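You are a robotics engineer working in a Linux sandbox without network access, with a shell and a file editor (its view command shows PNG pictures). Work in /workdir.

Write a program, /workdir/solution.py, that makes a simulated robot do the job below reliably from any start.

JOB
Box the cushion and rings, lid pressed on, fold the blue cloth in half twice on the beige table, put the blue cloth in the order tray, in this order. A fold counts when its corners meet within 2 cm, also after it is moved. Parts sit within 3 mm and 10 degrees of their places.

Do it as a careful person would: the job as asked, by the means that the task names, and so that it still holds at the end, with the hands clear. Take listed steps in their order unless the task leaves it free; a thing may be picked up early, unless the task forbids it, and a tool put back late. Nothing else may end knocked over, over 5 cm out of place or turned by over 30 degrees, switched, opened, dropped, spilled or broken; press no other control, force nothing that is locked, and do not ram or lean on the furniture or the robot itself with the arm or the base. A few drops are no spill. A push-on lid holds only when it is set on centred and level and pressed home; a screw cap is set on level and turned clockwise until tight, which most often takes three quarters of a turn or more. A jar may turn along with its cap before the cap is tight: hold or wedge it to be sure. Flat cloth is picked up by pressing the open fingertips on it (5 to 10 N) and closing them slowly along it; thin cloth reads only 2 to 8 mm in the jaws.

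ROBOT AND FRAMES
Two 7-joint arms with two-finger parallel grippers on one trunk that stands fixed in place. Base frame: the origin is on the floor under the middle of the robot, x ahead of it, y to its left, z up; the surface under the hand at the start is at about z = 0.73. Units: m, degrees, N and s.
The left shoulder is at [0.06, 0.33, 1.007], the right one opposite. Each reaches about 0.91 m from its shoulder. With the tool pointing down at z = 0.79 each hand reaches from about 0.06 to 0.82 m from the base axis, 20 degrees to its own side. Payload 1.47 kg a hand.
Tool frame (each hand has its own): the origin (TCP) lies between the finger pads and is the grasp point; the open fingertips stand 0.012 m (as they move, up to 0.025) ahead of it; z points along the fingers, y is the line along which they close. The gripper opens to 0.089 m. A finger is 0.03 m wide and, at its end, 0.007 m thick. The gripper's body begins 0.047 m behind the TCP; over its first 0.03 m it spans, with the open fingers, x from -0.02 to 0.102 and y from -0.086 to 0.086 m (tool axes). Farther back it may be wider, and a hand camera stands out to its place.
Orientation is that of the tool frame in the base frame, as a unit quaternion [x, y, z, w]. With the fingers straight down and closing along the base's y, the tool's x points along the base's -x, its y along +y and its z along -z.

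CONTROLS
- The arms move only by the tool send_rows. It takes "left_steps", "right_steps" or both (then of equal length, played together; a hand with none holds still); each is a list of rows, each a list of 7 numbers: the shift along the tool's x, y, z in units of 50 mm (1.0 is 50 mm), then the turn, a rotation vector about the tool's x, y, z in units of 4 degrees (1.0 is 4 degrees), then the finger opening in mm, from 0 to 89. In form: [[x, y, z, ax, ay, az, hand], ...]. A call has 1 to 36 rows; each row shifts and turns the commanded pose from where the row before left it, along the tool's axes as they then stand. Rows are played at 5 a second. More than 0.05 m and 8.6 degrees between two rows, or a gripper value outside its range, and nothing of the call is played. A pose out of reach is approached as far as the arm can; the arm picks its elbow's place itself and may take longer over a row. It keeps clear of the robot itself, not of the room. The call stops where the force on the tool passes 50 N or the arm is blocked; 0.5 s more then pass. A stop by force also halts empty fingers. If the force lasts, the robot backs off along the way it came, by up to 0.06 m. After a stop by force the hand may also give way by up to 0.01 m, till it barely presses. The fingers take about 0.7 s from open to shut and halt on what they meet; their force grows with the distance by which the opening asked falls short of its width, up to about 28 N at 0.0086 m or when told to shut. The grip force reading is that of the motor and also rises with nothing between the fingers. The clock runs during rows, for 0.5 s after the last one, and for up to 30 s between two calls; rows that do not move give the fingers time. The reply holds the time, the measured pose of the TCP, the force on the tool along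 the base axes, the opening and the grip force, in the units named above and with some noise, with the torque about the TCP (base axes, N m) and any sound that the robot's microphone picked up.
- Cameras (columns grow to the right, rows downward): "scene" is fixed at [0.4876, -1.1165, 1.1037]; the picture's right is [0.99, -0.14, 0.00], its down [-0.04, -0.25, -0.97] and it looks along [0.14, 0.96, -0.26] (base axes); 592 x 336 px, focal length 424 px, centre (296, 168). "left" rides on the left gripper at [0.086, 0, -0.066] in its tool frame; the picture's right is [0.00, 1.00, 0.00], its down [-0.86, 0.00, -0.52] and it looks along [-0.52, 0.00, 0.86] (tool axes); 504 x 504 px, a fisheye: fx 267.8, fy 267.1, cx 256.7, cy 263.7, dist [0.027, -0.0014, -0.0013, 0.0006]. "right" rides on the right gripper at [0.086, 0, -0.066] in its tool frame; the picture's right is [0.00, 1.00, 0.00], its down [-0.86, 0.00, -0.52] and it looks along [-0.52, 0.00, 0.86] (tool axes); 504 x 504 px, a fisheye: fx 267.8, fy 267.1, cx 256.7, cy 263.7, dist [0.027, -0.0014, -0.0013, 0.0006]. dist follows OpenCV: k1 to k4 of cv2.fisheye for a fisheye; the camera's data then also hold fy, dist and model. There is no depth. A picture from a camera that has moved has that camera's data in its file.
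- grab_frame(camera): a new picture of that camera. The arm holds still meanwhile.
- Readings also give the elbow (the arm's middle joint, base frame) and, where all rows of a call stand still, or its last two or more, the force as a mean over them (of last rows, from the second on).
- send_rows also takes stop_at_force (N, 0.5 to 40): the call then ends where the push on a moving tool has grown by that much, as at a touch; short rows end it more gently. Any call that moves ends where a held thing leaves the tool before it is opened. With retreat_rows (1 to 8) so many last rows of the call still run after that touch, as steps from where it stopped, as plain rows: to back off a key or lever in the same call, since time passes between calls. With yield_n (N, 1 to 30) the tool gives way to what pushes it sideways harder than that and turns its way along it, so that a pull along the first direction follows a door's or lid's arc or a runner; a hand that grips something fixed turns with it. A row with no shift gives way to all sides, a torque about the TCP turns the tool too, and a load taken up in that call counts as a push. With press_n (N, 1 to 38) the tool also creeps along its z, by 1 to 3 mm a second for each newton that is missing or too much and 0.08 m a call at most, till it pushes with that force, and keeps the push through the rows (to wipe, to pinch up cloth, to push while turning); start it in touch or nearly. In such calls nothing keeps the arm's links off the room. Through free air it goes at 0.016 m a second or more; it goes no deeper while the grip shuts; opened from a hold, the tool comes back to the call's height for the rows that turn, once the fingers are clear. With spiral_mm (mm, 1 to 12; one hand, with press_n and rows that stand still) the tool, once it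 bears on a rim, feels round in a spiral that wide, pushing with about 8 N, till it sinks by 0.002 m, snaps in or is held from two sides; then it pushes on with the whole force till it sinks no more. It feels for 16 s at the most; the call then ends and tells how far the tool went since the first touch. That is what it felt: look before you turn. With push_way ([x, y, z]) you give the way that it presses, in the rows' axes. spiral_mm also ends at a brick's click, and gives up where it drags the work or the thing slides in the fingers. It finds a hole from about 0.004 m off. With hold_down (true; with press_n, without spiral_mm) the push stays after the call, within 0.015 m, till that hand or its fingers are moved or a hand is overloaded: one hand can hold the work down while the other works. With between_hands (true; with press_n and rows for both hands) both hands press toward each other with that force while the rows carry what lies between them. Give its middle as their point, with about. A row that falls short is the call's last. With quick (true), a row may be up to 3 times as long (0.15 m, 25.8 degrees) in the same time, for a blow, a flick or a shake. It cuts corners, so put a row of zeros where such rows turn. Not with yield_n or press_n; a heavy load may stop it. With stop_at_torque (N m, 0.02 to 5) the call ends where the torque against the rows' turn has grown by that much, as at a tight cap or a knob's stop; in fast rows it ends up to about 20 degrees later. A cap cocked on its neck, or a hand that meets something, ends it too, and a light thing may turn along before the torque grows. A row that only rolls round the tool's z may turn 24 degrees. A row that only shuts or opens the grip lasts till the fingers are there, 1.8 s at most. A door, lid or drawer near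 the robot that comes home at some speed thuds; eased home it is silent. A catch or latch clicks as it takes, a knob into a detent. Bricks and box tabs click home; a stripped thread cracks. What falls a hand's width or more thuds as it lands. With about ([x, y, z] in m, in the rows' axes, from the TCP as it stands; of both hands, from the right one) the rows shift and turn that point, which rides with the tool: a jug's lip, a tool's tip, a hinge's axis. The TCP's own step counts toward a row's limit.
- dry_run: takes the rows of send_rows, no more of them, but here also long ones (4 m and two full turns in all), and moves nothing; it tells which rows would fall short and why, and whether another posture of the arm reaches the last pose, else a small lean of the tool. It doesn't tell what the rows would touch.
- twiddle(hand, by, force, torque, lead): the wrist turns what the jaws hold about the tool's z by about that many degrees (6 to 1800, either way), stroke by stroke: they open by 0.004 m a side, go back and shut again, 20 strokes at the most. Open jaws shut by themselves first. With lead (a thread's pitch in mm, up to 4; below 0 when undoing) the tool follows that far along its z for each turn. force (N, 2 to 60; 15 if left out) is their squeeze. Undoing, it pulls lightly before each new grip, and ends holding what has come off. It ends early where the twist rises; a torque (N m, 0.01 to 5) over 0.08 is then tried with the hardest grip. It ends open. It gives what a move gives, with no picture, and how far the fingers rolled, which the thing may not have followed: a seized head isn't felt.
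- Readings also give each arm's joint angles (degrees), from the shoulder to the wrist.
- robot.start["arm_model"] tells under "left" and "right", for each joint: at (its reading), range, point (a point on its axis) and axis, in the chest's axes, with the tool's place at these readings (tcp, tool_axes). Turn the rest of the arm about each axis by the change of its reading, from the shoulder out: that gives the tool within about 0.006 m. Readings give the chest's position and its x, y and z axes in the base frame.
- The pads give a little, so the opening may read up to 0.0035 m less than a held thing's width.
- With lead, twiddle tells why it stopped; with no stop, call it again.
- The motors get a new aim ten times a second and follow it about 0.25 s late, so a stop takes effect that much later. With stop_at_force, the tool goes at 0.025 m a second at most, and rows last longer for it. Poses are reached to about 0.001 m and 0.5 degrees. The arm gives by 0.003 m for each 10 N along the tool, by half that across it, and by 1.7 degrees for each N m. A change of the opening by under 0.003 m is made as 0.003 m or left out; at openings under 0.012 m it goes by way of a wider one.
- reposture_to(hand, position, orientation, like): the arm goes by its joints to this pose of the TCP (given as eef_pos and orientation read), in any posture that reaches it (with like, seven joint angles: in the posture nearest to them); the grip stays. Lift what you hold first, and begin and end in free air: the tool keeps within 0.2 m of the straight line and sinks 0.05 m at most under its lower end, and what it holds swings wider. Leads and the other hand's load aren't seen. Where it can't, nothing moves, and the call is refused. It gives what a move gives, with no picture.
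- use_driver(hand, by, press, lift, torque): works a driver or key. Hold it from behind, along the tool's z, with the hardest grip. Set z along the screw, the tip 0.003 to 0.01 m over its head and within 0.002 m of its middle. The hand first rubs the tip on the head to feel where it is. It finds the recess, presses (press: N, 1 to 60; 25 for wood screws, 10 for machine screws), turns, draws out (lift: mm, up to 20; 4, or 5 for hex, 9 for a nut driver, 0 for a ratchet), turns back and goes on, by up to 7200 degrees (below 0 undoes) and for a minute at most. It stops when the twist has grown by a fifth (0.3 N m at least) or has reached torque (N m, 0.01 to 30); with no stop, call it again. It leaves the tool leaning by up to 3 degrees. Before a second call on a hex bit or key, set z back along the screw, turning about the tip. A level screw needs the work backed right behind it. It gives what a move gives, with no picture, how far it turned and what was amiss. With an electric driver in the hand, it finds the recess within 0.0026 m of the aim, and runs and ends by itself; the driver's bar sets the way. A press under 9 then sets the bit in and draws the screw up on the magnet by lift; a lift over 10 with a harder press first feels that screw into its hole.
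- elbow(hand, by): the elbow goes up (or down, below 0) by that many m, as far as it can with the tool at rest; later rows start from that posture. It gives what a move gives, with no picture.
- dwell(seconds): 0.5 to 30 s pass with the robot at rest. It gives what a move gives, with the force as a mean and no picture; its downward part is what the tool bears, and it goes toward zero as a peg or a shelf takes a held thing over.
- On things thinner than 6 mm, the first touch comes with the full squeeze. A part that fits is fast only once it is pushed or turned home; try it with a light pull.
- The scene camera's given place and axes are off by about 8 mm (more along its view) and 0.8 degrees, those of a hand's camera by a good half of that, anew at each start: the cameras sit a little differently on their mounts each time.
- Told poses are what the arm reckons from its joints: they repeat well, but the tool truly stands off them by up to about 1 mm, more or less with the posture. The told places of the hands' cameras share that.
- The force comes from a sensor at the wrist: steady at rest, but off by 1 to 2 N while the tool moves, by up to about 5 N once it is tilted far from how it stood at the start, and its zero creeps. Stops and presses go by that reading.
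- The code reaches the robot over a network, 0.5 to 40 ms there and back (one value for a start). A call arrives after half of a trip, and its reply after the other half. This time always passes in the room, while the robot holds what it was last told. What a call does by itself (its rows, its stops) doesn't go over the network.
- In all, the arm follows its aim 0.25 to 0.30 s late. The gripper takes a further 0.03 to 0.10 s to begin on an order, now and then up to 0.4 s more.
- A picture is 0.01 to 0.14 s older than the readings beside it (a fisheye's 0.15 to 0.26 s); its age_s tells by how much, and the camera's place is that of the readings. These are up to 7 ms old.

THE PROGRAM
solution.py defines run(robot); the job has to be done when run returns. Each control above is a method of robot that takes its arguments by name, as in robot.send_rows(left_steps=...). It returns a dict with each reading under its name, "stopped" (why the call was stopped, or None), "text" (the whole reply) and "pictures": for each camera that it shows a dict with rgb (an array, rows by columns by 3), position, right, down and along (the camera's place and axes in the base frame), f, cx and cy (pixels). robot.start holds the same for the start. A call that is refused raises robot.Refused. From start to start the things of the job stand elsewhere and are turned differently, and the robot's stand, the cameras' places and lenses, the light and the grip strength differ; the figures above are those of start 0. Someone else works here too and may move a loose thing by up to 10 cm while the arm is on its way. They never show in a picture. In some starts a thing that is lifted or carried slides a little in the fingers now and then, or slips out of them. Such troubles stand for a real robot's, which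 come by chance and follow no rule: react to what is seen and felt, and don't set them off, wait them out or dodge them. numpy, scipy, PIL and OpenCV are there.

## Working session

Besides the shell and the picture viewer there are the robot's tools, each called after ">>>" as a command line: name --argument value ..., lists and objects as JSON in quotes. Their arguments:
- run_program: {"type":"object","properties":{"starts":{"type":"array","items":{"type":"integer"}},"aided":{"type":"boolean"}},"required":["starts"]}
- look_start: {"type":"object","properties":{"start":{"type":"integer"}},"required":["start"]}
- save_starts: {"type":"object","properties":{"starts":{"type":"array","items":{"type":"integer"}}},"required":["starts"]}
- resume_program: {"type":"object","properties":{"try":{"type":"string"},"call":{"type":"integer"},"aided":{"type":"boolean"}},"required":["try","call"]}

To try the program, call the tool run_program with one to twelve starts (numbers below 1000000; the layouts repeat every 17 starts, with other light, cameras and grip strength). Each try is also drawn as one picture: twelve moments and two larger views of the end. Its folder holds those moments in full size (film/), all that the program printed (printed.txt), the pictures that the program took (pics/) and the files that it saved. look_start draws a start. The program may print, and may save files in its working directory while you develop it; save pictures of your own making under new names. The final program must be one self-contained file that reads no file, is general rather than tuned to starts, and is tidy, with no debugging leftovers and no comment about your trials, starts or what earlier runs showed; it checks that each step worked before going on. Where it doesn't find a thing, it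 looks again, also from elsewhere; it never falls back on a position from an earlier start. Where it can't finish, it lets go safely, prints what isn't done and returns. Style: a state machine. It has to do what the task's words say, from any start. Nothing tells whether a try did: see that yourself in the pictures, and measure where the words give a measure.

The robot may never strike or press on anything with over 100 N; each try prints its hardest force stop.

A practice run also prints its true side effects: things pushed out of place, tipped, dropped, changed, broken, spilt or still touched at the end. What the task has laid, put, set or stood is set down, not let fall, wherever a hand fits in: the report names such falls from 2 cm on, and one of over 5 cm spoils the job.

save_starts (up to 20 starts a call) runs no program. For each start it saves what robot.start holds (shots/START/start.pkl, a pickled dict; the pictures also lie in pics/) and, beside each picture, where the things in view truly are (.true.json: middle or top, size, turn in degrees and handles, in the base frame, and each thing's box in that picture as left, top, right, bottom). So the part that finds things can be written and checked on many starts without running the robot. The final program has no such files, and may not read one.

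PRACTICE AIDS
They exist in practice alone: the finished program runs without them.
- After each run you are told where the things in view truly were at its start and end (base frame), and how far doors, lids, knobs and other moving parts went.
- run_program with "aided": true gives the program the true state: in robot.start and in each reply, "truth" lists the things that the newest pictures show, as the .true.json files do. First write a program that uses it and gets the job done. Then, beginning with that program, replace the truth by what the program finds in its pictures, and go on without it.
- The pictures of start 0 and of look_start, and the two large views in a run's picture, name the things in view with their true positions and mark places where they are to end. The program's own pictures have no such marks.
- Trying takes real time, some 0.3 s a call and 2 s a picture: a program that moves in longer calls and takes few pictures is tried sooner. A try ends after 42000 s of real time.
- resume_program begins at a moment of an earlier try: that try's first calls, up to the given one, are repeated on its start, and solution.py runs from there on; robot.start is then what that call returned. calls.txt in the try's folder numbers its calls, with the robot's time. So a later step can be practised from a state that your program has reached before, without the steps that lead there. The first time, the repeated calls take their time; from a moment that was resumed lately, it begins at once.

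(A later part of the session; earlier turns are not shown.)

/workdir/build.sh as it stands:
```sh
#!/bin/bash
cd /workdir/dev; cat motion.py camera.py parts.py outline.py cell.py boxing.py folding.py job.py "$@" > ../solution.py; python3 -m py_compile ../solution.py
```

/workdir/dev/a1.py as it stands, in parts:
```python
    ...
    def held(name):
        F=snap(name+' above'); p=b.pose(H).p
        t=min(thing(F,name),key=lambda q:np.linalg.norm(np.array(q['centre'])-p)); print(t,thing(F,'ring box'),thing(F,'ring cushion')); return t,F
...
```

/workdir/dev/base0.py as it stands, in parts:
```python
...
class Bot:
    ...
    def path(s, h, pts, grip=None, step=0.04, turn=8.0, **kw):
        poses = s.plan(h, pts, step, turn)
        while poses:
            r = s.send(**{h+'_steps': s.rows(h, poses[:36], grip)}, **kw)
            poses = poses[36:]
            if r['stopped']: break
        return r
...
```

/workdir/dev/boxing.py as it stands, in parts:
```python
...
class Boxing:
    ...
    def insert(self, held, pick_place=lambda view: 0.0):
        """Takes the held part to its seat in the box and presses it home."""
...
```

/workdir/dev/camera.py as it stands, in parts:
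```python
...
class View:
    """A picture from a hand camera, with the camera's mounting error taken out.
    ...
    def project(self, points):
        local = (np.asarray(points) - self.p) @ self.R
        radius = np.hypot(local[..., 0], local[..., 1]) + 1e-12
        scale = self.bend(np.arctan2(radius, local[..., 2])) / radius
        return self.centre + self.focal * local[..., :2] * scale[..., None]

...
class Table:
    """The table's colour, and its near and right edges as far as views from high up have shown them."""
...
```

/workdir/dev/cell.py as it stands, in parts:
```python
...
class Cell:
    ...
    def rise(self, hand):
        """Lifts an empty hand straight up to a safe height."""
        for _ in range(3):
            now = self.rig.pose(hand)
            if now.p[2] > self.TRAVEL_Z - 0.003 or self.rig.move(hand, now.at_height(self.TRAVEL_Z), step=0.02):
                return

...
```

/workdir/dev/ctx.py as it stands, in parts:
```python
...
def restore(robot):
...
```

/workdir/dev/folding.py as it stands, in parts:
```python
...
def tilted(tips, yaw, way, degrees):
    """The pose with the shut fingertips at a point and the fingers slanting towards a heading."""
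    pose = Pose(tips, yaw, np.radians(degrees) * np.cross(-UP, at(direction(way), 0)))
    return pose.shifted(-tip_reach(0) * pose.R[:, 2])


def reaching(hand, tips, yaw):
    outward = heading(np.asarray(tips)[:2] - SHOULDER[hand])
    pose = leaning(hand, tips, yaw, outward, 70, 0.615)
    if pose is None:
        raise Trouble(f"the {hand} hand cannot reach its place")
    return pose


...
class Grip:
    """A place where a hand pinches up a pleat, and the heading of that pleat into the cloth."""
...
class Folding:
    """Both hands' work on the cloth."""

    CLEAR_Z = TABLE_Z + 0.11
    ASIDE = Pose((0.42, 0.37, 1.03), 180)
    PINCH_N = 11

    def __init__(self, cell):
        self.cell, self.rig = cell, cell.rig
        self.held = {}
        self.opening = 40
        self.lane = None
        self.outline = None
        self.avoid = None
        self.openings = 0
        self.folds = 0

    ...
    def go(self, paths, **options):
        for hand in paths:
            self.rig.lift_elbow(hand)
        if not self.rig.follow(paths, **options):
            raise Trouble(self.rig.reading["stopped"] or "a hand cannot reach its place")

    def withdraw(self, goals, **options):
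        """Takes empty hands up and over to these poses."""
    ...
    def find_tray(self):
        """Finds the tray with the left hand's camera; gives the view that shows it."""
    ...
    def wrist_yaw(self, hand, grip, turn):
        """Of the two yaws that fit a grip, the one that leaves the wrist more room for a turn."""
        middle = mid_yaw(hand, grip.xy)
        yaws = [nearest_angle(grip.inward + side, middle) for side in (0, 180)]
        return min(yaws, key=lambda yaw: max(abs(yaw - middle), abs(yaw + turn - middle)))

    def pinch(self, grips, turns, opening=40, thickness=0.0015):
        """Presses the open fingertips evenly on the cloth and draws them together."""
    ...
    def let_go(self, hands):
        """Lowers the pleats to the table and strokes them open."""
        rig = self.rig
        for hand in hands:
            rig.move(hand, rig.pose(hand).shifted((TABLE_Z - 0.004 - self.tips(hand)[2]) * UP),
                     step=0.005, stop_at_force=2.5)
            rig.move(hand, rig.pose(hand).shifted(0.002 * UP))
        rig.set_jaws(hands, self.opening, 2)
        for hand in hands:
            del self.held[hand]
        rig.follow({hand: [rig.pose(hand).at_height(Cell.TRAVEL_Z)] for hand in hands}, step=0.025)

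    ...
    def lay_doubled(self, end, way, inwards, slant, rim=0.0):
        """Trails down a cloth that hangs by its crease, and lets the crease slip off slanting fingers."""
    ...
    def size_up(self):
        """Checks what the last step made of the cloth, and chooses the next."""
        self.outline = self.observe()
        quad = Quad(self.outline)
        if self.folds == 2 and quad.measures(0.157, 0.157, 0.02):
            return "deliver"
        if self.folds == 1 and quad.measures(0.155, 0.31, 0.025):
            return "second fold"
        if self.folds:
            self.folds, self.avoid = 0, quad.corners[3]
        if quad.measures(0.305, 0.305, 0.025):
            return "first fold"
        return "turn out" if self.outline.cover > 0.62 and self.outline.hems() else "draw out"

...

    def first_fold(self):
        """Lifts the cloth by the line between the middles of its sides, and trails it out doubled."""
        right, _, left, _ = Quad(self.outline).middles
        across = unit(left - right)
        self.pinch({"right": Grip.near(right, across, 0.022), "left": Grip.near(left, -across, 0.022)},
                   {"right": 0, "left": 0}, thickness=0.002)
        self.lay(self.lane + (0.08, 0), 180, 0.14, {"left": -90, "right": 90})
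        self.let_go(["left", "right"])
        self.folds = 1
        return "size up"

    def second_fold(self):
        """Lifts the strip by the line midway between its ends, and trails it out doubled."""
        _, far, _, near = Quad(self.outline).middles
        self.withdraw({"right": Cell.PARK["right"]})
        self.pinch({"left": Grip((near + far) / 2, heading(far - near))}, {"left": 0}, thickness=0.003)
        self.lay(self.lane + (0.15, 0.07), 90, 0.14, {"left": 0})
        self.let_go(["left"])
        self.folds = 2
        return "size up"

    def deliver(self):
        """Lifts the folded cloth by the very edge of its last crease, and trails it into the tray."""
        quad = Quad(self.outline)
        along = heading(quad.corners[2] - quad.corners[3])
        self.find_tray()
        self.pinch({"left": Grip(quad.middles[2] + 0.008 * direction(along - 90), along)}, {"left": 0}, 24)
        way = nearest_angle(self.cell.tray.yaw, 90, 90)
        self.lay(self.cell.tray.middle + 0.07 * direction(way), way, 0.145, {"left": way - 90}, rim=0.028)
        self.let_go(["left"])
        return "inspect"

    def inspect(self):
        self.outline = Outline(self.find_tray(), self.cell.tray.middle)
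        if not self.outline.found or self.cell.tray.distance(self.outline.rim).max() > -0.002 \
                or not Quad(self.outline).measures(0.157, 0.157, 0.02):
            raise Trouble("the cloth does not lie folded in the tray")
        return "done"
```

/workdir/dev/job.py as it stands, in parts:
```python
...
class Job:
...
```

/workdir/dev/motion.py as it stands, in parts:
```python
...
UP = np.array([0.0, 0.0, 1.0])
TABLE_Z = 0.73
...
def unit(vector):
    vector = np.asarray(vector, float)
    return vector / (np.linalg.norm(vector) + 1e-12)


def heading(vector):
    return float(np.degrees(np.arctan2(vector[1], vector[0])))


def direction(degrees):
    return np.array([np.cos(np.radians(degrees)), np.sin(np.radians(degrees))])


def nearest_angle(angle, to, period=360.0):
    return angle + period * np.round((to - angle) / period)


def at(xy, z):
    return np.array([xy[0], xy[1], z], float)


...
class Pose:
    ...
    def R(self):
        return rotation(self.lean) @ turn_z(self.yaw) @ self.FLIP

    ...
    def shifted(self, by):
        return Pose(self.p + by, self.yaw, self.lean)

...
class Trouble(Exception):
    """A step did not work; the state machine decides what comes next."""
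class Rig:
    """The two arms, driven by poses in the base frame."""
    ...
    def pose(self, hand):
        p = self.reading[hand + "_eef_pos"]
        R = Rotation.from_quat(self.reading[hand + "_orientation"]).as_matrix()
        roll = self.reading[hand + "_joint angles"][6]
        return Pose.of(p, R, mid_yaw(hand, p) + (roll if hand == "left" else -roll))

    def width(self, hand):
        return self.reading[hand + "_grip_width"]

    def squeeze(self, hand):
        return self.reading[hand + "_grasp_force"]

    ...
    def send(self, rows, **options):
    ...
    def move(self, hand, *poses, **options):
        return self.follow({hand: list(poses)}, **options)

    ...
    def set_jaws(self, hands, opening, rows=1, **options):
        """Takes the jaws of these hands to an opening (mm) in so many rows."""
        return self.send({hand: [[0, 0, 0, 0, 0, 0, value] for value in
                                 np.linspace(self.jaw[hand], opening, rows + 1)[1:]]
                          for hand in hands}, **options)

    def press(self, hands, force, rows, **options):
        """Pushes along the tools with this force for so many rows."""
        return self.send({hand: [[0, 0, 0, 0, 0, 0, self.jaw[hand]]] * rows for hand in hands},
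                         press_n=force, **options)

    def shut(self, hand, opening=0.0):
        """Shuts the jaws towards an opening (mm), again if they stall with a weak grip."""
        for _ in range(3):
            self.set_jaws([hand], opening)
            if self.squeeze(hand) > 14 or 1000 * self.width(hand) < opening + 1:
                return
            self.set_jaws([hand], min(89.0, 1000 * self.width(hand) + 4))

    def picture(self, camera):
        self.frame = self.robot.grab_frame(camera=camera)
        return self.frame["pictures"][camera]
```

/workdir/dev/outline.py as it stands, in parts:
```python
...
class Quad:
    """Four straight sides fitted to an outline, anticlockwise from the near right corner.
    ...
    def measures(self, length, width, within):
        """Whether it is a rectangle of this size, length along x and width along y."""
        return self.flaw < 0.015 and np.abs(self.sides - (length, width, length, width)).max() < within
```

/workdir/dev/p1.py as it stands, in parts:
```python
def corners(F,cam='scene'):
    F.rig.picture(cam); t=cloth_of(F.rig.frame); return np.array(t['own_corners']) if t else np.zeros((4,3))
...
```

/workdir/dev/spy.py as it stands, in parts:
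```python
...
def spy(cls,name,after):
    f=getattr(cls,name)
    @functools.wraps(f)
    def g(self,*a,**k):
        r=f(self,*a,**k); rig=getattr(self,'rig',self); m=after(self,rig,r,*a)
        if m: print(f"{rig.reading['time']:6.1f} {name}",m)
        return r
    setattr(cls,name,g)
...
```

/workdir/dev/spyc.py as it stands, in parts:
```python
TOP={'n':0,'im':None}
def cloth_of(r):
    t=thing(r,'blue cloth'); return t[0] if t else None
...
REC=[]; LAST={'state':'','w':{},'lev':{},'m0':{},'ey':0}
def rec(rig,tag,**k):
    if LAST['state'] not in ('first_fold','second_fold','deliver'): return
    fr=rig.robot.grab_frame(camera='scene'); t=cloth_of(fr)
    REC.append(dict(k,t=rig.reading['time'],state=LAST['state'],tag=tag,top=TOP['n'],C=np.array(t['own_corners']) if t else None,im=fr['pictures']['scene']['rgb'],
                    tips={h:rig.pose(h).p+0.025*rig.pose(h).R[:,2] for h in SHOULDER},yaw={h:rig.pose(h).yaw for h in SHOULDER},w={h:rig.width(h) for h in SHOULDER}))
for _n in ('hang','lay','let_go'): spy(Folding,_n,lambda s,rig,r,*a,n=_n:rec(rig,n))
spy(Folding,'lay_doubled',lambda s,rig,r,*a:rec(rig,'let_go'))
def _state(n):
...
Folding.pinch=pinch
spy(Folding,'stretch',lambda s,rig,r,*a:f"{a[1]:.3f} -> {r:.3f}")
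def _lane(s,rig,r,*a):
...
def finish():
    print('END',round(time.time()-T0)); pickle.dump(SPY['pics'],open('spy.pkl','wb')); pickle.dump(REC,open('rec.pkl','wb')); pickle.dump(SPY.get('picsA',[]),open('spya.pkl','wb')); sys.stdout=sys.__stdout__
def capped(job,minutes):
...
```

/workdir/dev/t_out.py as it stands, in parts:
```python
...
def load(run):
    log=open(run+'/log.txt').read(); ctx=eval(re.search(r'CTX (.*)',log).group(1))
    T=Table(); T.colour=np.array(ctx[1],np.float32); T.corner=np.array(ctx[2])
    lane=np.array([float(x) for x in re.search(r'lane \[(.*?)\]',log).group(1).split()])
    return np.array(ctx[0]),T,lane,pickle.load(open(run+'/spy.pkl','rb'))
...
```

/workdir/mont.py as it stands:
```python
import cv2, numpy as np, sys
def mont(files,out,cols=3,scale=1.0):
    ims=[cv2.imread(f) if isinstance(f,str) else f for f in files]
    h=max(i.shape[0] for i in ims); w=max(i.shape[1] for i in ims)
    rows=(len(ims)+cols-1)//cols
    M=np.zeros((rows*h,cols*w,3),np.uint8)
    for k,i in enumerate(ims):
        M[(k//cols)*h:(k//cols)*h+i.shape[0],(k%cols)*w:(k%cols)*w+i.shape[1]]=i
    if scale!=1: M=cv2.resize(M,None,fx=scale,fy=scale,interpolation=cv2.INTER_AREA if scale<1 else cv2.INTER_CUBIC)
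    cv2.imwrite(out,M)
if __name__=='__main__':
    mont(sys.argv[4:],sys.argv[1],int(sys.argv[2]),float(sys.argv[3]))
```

```bash
cd /workdir && python3 - <<'EOF'
import re
s=open('dev/folding.py').read()
a=s.index("    def first_fold(self):")
s=s[:a]+'''    def first_fold(self):
        """Lifts the cloth by the line between the middles of its sides, and trails it out doubled."""
        right, far, left, near = Quad(self.outline).middles
        lead, across = self.LEADS[0] * unit(far - near), unit(left - right)
        self.pinch({"right": Grip.near(right + lead, across, 0.022), "left": Grip.near(left + lead, -across, 0.022)},
                   {"right": 0, "left": 0}, 56, 0.002)
        self.lay_doubled(self.lane + (0.14, 0), 180, {"left": -90, "right": 90}, 38)
        self.folds = 1
        return "size up"

    def second_fold(self):
        """Lifts the strip by the line midway between its ends, and trails it out doubled."""
        right, far, left, near = Quad(self.outline).middles
        self.withdraw({"right": Cell.PARK["right"]})
        grip = Grip((near + far) / 2 + self.LEADS[1] * unit(right - left), heading(far - near))
        self.pinch({"left": grip}, {"left": 0}, 56, 0.003)
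        self.lay_doubled(self.lane + (0.15, 0.05), 90, {"left": 0}, 38)
        self.folds = 2
        return "size up"

    def scoop(self, crease, along):
        """Holds a thick cloth down with one finger while the other sweeps its crease up against it."""
        rig, inward, self.opening = self.rig, along - 90, 38
        grip = Grip(crease + 0.014 * direction(inward), along)
        yaw = self.wrist_yaw("left", grip, 0)
        down = tilted(at(grip.xy, TABLE_Z), yaw, inward, 6)
        self.go({"left": [reaching("left", at(grip.xy, self.CLEAR_Z), yaw), down.shifted(0.04 * UP)]}, jaw=self.opening)
        rig.move("left", down, step=0.012, stop_at_force=4)
        rig.press(["left"], 6, 3)
        jaws, side = np.linspace(self.opening, 13, 7), np.sign(down.R[:2, 1] @ direction(inward))
        rows = [[0, side * (wide - narrow) / 100, 0, 0, 0, 0, narrow] for wide, narrow in zip(jaws, jaws[1:])]
        rig.send({"left": rows + [[0, side * 0.09, 0, 0, 0, 0, 0], [0] * 7]}, press_n=6)
        if rig.squeeze("left") < 14:
            rig.shut("left")
        self.held["left"] = yaw - along
        if rig.width("left") < 0.003:
            raise Trouble("the fingers have not caught all layers")
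        self.go({"left": [rig.pose("left").shifted(0.02 * UP)]}, step=0.01, rest=1)

    def deliver(self):
        """Lifts the folded cloth by its last crease, and trails it into the tray."""
        quad = Quad(self.outline)
        self.withdraw({"right": Cell.PARK["right"]})
        self.scoop(quad.middles[2], heading(quad.corners[2] - quad.corners[3]))
        way = nearest_angle(self.cell.tray.yaw, 90, 90)
        self.lay_doubled(self.cell.tray.middle + 0.055 * direction(way), way, {"left": way - 90}, 25, rim=0.028)
        return "inspect"

'''+s[s.index("    def inspect(self):"):]
s=s.replace("    PINCH_N = 11\n","    PINCH_N = 11\n    LEADS = (0.008, 0.002)\n    STROKE = True\n")
s=s.replace('''        rig.set_jaws(hands, self.opening, 2)
        for hand in hands:''','''        if self.STROKE:
            rig.set_jaws(hands, 13)
            rig.set_jaws(hands, self.opening, 5, press_n=5)
        else:
            rig.set_jaws(hands, self.opening, 2)
        for hand in hands:''')
s=s.replace('''        if self.folds == 2 and quad.measures(0.157, 0.157, 0.02):
            return "deliver"
''','''        if self.folds == 2 and quad.measures(0.157, 0.157, 0.02):
            return "deliver"
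''')
open('dev/folding.py','w').write(s)
EOF
grep -n "find_tray" dev/*.py | head; cat tops.py; sed -n 1,60p dev/boxing.py
```

```text
dev/c3.py:23:    self.outline = Outline(self.find_tray(), tray.middle)
dev/folding.py:93:    def find_tray(self):
dev/folding.py:114:                outline = Outline(self.find_tray(), self.cell.tray.middle)
dev/folding.py:265:        self.find_tray()
dev/folding.py:399:        self.outline = Outline(self.find_tray(), self.cell.tray.middle)
dev/p6.py:24:        F.outline=Outline(F.find_tray(),tray.middle); print(_obs(F,rig,F.outline)); SH.append(cv2.resize(TOP['im'][70:410,60:460],(400,340)))
dev/p7.py:27:        F.outline=Outline(F.find_tray(),tray.middle); print(_obs(F,rig,F.outline)); SH.append(cv2.resize(TOP['im'][70:410,60:460],(400,340)))
import sys,glob,cv2,numpy as np
from mont import mont
runs=sorted(glob.glob(f'runs/{sys.argv[1]}*')); sc=float(sys.argv[2]) if len(sys.argv)>2 else 0.65
L=[sorted(glob.glob(r+'/top*.png')) for r in runs]; n=max(map(len,L)); F=[]
for r,l in zip(runs,L):
    l=[cv2.imread(f) for f in l]
    if l: cv2.putText(l[0],r.split('_')[-1],(5,45),0,0.8,(0,255,0),2)
    F+=l+[np.zeros((10,10,3),np.uint8)]*(n-len(l))
mont(F,'v/a.png',n,sc)


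# --------------------------------------------------------------------------
# Boxing the cushion and the rings
# --------------------------------------------------------------------------

class Fit:
    """How a part is gripped and how it goes into or onto the box.

    grip: how far the fingertips reach down its sides; seat: its middle over
    the box's middle; depth: how far it goes in; corner: the corner of its
    mating outline; tilt: the pitch and roll at which that corner is entered
    first, by sink; over: it goes over its mate, not into it; force: the push.
    """

    def __init__(self, grip, seat=0.0, depth=0.0, corner=(0, 0), tilt=(0, 0), sink=0.0, over=False, force=0.0):
        self.grip, self.seat, self.depth, self.corner = grip, seat, depth, corner
        self.tilt, self.sink, self.over, self.force = tilt, sink, over, force


FITS = {
    BOX: Fit(0.010),
    CUSHION: Fit(0.009, 0.008, 0.012, (0.0415, 0.0185), (4, 9), 0.003, False, 12),
    RING: Fit(0.009, 0.020, 0.011, (0.0, 0.004), (0, 24), 0.0018, False, 8),
    LID: Fit(0.016, 0.0235, 0.012, (0.042, 0.019), (5.5, 12), 0.005, True, 25),
}


def facing(body, way):
    """The same body, end for end if need be, with its x axis that way."""
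    return body if body.R[:, 0] @ way >= 0 else Body(body.shape, body.p, body.R @ turn_z(180), body.support)


class Boxing:
    """The right hand's work on the box, the cushion, the rings and the lid."""

    HAND = "right"
    LOOKOUTS = [Pose((0.42, -0.33, 1.03), 180), Pose((0.50, -0.12, 1.03), 180), Pose((0.30, -0.12, 0.98), 180),
                Pose((0.58, -0.30, 0.98), 180), Pose((0.30, -0.38, 0.98), 180), Pose((0.50, 0.06, 1.00), 180)]

    def __init__(self, cell):
        self.cell, self.rig = cell, cell.rig
        self.known = {shape: [] for shape in FITS}
        self.box = None
        self.has_cushion = False
        self.calibrated = False
        self.station = None
        self.origin = None
        self.blocked = []

    # ---- finding ----

    def in_box(self, body):
        return self.has_cushion and Patch(self.box.p, 0.083, 0.016, self.box.yaw).distance(body.p) < 0.003

    def note(self, view):
        """Takes what a view from high up shows as the places where to look for the things."""
        grid = Grid(view.p, 0.36, 0.0015)
        self.cell.table.extend(view)
        for shape in FITS:
```

```bash
cd /workdir && python3 - <<'EOF'
s=open('dev/folding.py').read()
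s=s.replace('''        quad = Quad(self.outline)
        self.withdraw({"right": Cell.PARK["right"]})
        self.scoop(''','''        quad = Quad(self.outline)
        self.find_tray()
        self.scoop(''')
open('dev/folding.py','w').write(s)
s=open('dev/spyc.py').read()
s=s.replace("spy(Folding,'stretch'",'''_scoop=Folding.scoop
def scoop(self,crease,along):
    rec(self.rig,'before',grips={'left':(crease,along)})
    try: _scoop(self,crease,along); rec(self.rig,'pinched')
    finally: print(f"{self.rig.reading['time']:6.1f} scoop {self.rig.width('left')*1000:.1f}")
Folding.scoop=scoop
CLOSE=[]
def closeups(F,hand,tag):
    Q=Quad(F.outline); rig=F.rig
    if Q.flaw>0.03: return
    CLOSE.append(dict(tag=tag+'_top',top=TOP['n'],pic=SPY['pics'][-1][2],hand=SPY['pics'][-1][1],C=(cloth_of(rig.frame) or {}).get('own_corners'),Q=Q.corners,mount=F.cell.mount))
    if tag=='flat': return
    for k,yaw in ((1,135),(2,225))[:2 if tag=='strip' else 1]:
        for n,(back,z) in enumerate(((0.07,0.80),(0.0,0.785))):
            try: F.go({hand:[reaching(hand,at(Q.corners[k]+back*direction(yaw),z-0.02),yaw)]},jaw=89,rest=2)
            except Trouble as e: print('closeup',e); continue
            pic=rig.picture(hand); SPY['pics'].pop()
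            CLOSE.append(dict(tag=f'{tag}_{k}{n}',top=TOP['n'],pic=pic,hand=hand,C=(cloth_of(rig.frame) or {}).get('own_corners'),Q=Q.corners,mount=F.cell.mount))
        F.cell.rise(hand)
spy(Folding,'stretch\'''')
s=s.replace("pickle.dump(REC,open('rec.pkl','wb'));","pickle.dump(REC,open('rec.pkl','wb')); pickle.dump(CLOSE,open('close.pkl','wb'));")
open('dev/spyc.py','w').write(s)
EOF
cat > dev/full.py <<'EOF'
def cycles(job):
    F=job.folding; su=job.states['size up'].step; ins=job.states['inspect'].step
    def size_up():
        n=su(); tag={'first fold':'flat','second fold':'strip','deliver':'square'}.get(n)
        if tag: closeups(F,'right',tag)
        return n
    def inspect():
        try: ins()
        except Trouble as e: print('  trouble:',e)
        if F.outline.found: closeups(F,'left','tray')
        F.folds=0; F.avoid=F.cell.tray.middle+(-0.1,0.1); return 'size up'
    job.states['size up'].step=size_up; job.states['inspect'].step=inspect
    for st in job.states.values(): st.tries*=3
def run(robot):
    sys.stdout=open('log.txt','w',1)
    job=Job(robot); cycles(job); capped(job,75)
    Folding.STROKE=bool(int(abs(robot.start['pictures']['scene']['position'][0])*10000)%2); print('STROKE',Folding.STROKE)
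    try: job.run()
    finally: finish()
EOF
cat > dev/r1.py <<'EOF'
def run(robot):
    job=restore(robot); F=job.folding; su=job.states['size up'].step; ins=job.states['inspect'].step
    def size_up():
        n=su(); tag={'first fold':'flat','second fold':'strip','deliver':'square'}.get(n)
        if tag: closeups(F,'right',tag)
        return n if tag else 'done'
    def inspect():
        try: ins()
        except Trouble as e: print('  trouble:',e)
        if F.outline.found: closeups(F,'left','tray')
        return 'done'
    job.states['size up'].step=size_up; job.states['inspect'].step=inspect
    try: job.run('size up')
    finally: finish()
EOF
./build.sh spy.py spyc.py ctx.py r1.py
```

```text
(no output)
```

>>> resume_program --try "029_start3" --call 190 --aided true

```text
start 3: the program ran to its end; ended at 454 s after 95 calls; force stops 0; side effects: none; picture: runs/038_start3/film.png
truly, at the start (base frame, m): ring box middle [0.292, -0.216, 0.747], turned 126.0 degrees; ring cushion middle [0.439, -0.122, 0.751], turned -162.0 degrees; copper ring middle [0.392, -0.191, 0.75], turned 118.0 degrees; copper ring middle [0.266, -0.353, 0.741], turned -18.0 degrees; copper ring middle [0.324, -0.357, 0.741], turned 132.0 degrees; ring box lid middle [0.292, -0.05, 0.754], turned -125.0 degrees; blue cloth middle [0.431, 0.129, 0.746], its own corners [[0.494, 0.043, 0.731], [0.43, 0.132, 0.731], [0.338, 0.237, 0.731], [0.498, 0.132, 0.731]], 28% lying open; beige table top [0.596, 0.152, 0.73], turned 90.0 degrees; order tray top [0.382, 0.446, 0.734], turned -100.0 degrees; grey work board middle [0.377, -0.156, 0.737], turned -75.0 degrees
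truly, at the end (base frame, m): ring box middle [0.619, -0.266, 0.738], turned 180.0 degrees; ring box lid middle [0.619, -0.266, 0.762], turned 180.0 degrees; blue cloth middle [0.377, 0.442, 0.74], its own corners [[0.443, 0.368, 0.743], [0.431, 0.352, 0.736], [0.429, 0.346, 0.749], [0.435, 0.363, 0.74]], 25% lying open; beige table top [0.596, 0.152, 0.73], turned 90.0 degrees; order tray top [0.382, 0.447, 0.734], turned -100.0 degrees; order tray middle [0.382, 0.447, 0.744], turned -100.0 degrees; grey work board middle [0.377, -0.157, 0.737], turned -75.0 degrees
```

```bash
cd /workdir; cat runs/038_start3/log.txt | cut -c1-200 | grep -v CTX; python3 rec.py 038; cat > close.py <<'EOF'
import sys,glob,pickle,numpy as np,cv2
sys.path.insert(0,'/workdir')
exec(open('/workdir/dev/motion.py').read()); exec(open('/workdir/dev/camera.py').read())
from mont import mont
def items(pat):
    for r in sorted(glob.glob(f'/workdir/runs/{pat}*/close.pkl')):
        for e in pickle.load(open(r,'rb')):
            e['run']=r.split('/')[-2]; e['view']=View(e['pic'],np.array(e['mount']) if e['hand']=='right' else np.zeros(6),Table()); yield e
if __name__=='__main__':
    L=[]
    for e in items(sys.argv[1]):
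        if not any(e['tag'].startswith(t) for t in sys.argv[2].split(',')): continue
        v=e['view']; im=v.rgb[...,::-1].copy()
        if e['C'] is not None:
            for q in v.project(np.array(e['C'])): cv2.circle(im,(int(round(q[0])),int(round(q[1]))),1,(0,0,255),-1)
        cv2.putText(im,e['tag'],(5,20),0,0.6,(0,255,255),2); L.append(im)
    mont(L,'v/a.png',int(sys.argv[3]),float(sys.argv[4]))
EOF
rm -f v/a.png; python3 close.py 038 strip_1,square,tray 3 1
```

```text
lane [0.33  0.131] tray [0.381 0.445] [0.116 0.115] 80.0
size up
 315.4 elbow left [-0.1449, 0.394, 1.213] -> [-0.1401, 0.326, 1.2278] tcp [0.28 0.4  1.  ]
 317.2 observe top1 cover 1.04 true [307 305 306 304] diag [435 430] quad [297 304 313 308] flaw 8
first fold
 336.8 shut w 0.0035 F 18.5
 346.0 shut w 0.0027 F 25.2
 347.4 pinch r 4.1>3.5mm 18N  +0.9/-0.2 +0.1/0.0 l 4.9>2.7mm 25N  -1.1/0.2 +0.1/-0.0
 352.5 stretch 0.264 -> 0.269
 357.9 elbow left [0.1922, 0.227, 1.253] -> [0.1991, 0.252, 1.2581] tcp [0.45 0.27 0.76]
 360.4 elbow right [0.0501, -0.1049, 1.2011] -> [0.1751, -0.2126, 1.2551] tcp [ 0.46 -0.01  0.76]
size up
 372.2 observe top2 cover 0.51 true [  7 310   9 310] diag [313 307] quad [144 310 142 320] flaw 9
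   elbow y up to 0.470
second fold
 402.6 shut w 0.0032 F 22.8
 403.9 pinch l 3.5>3.2mm 22N  +1.2/-0.1 +0.3/-0.3
size up
 416.5 observe top3 cover 0.28 true [10 17 26 18] diag [12  7] quad [148 175 147 162] flaw 9
deliver
 434.0 scoop 3.2
 438.4 elbow left [-0.076, 0.2639, 1.2639] -> [-0.074, 0.2969, 1.2699] tcp [0.35 0.28 0.96]
inspect
 447.1 inspect top4 cover 0.26 true [10 21 14 20] diag [27 12] quad [144 169 145 159] flaw 8 in tray -0.022
done
END 405
     3 top1 first_ off [-6, -3] len [307, 306] w 2.7/3.5 | hang 14,-9,0 16,1,1 | let_ 2,-3 4,-3
     3 top2 second w 3.2 | hang -2,12,9 -2,-27,17 4,-12,22 | let_ 8,23 3,11 5,17 MAX 26
     3 top3 delive | befo 8,23 3,11 5,17 w 3.2 | hang 0,10,11 -1,-42,36 -2,-15,25 | let_ 2,6 14,22 6,17 MAX 27
```

View /workdir/v/a.png

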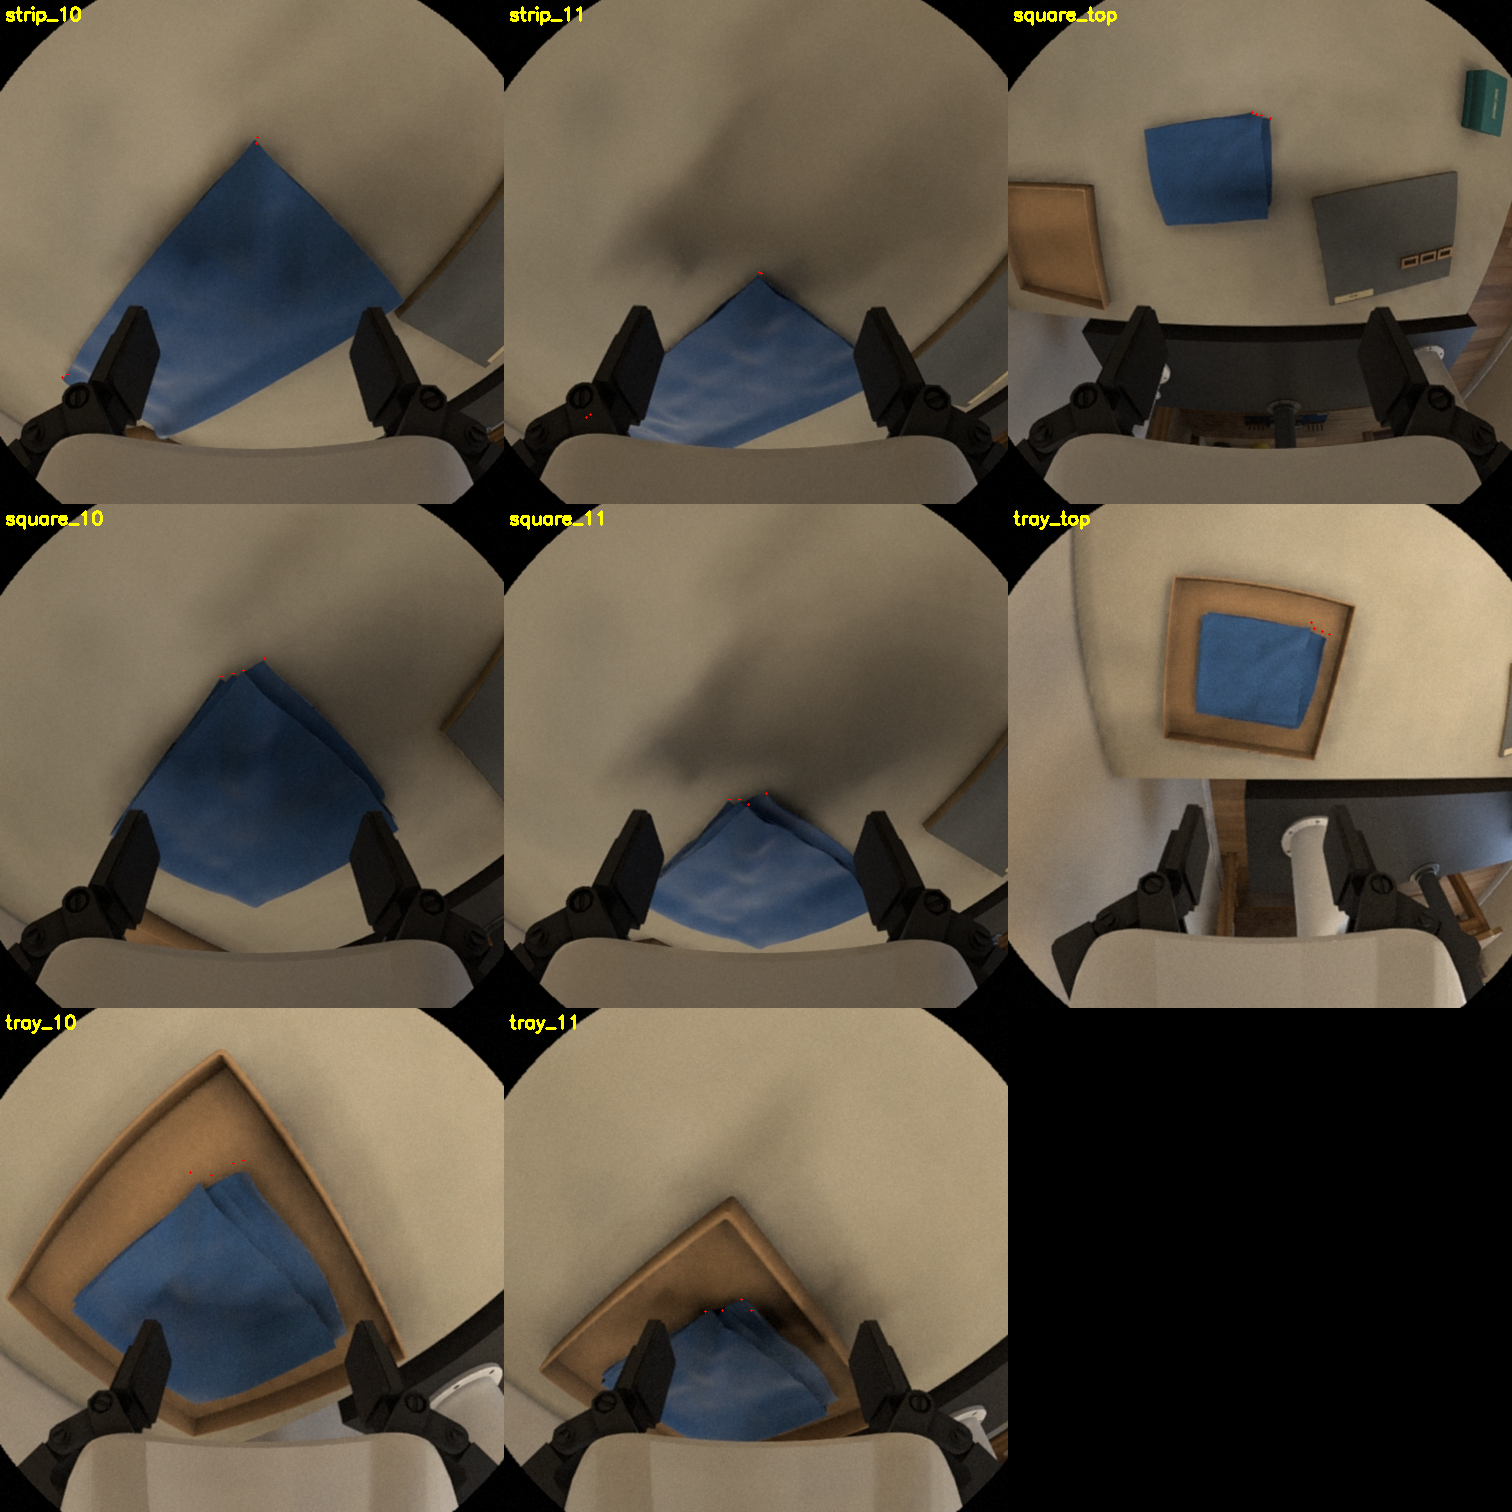

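```bash
cd /workdir && python3 - <<'EOF'
s=open('dev/spyc.py').read()
s=s.replace("spy(Folding,'lay_doubled',",'''_sj=Rig.set_jaws
def sj(self,hands,opening,*a,**k):
    if opening==16: rec(self,'laid')
    return _sj(self,hands,opening,*a,**k)
Rig.set_jaws=sj
spy(Folding,'lay_doubled',''')
open('dev/spyc.py','w').write(s)
EOF
./build.sh spy.py spyc.py full.py
```

```text
(no output)
```

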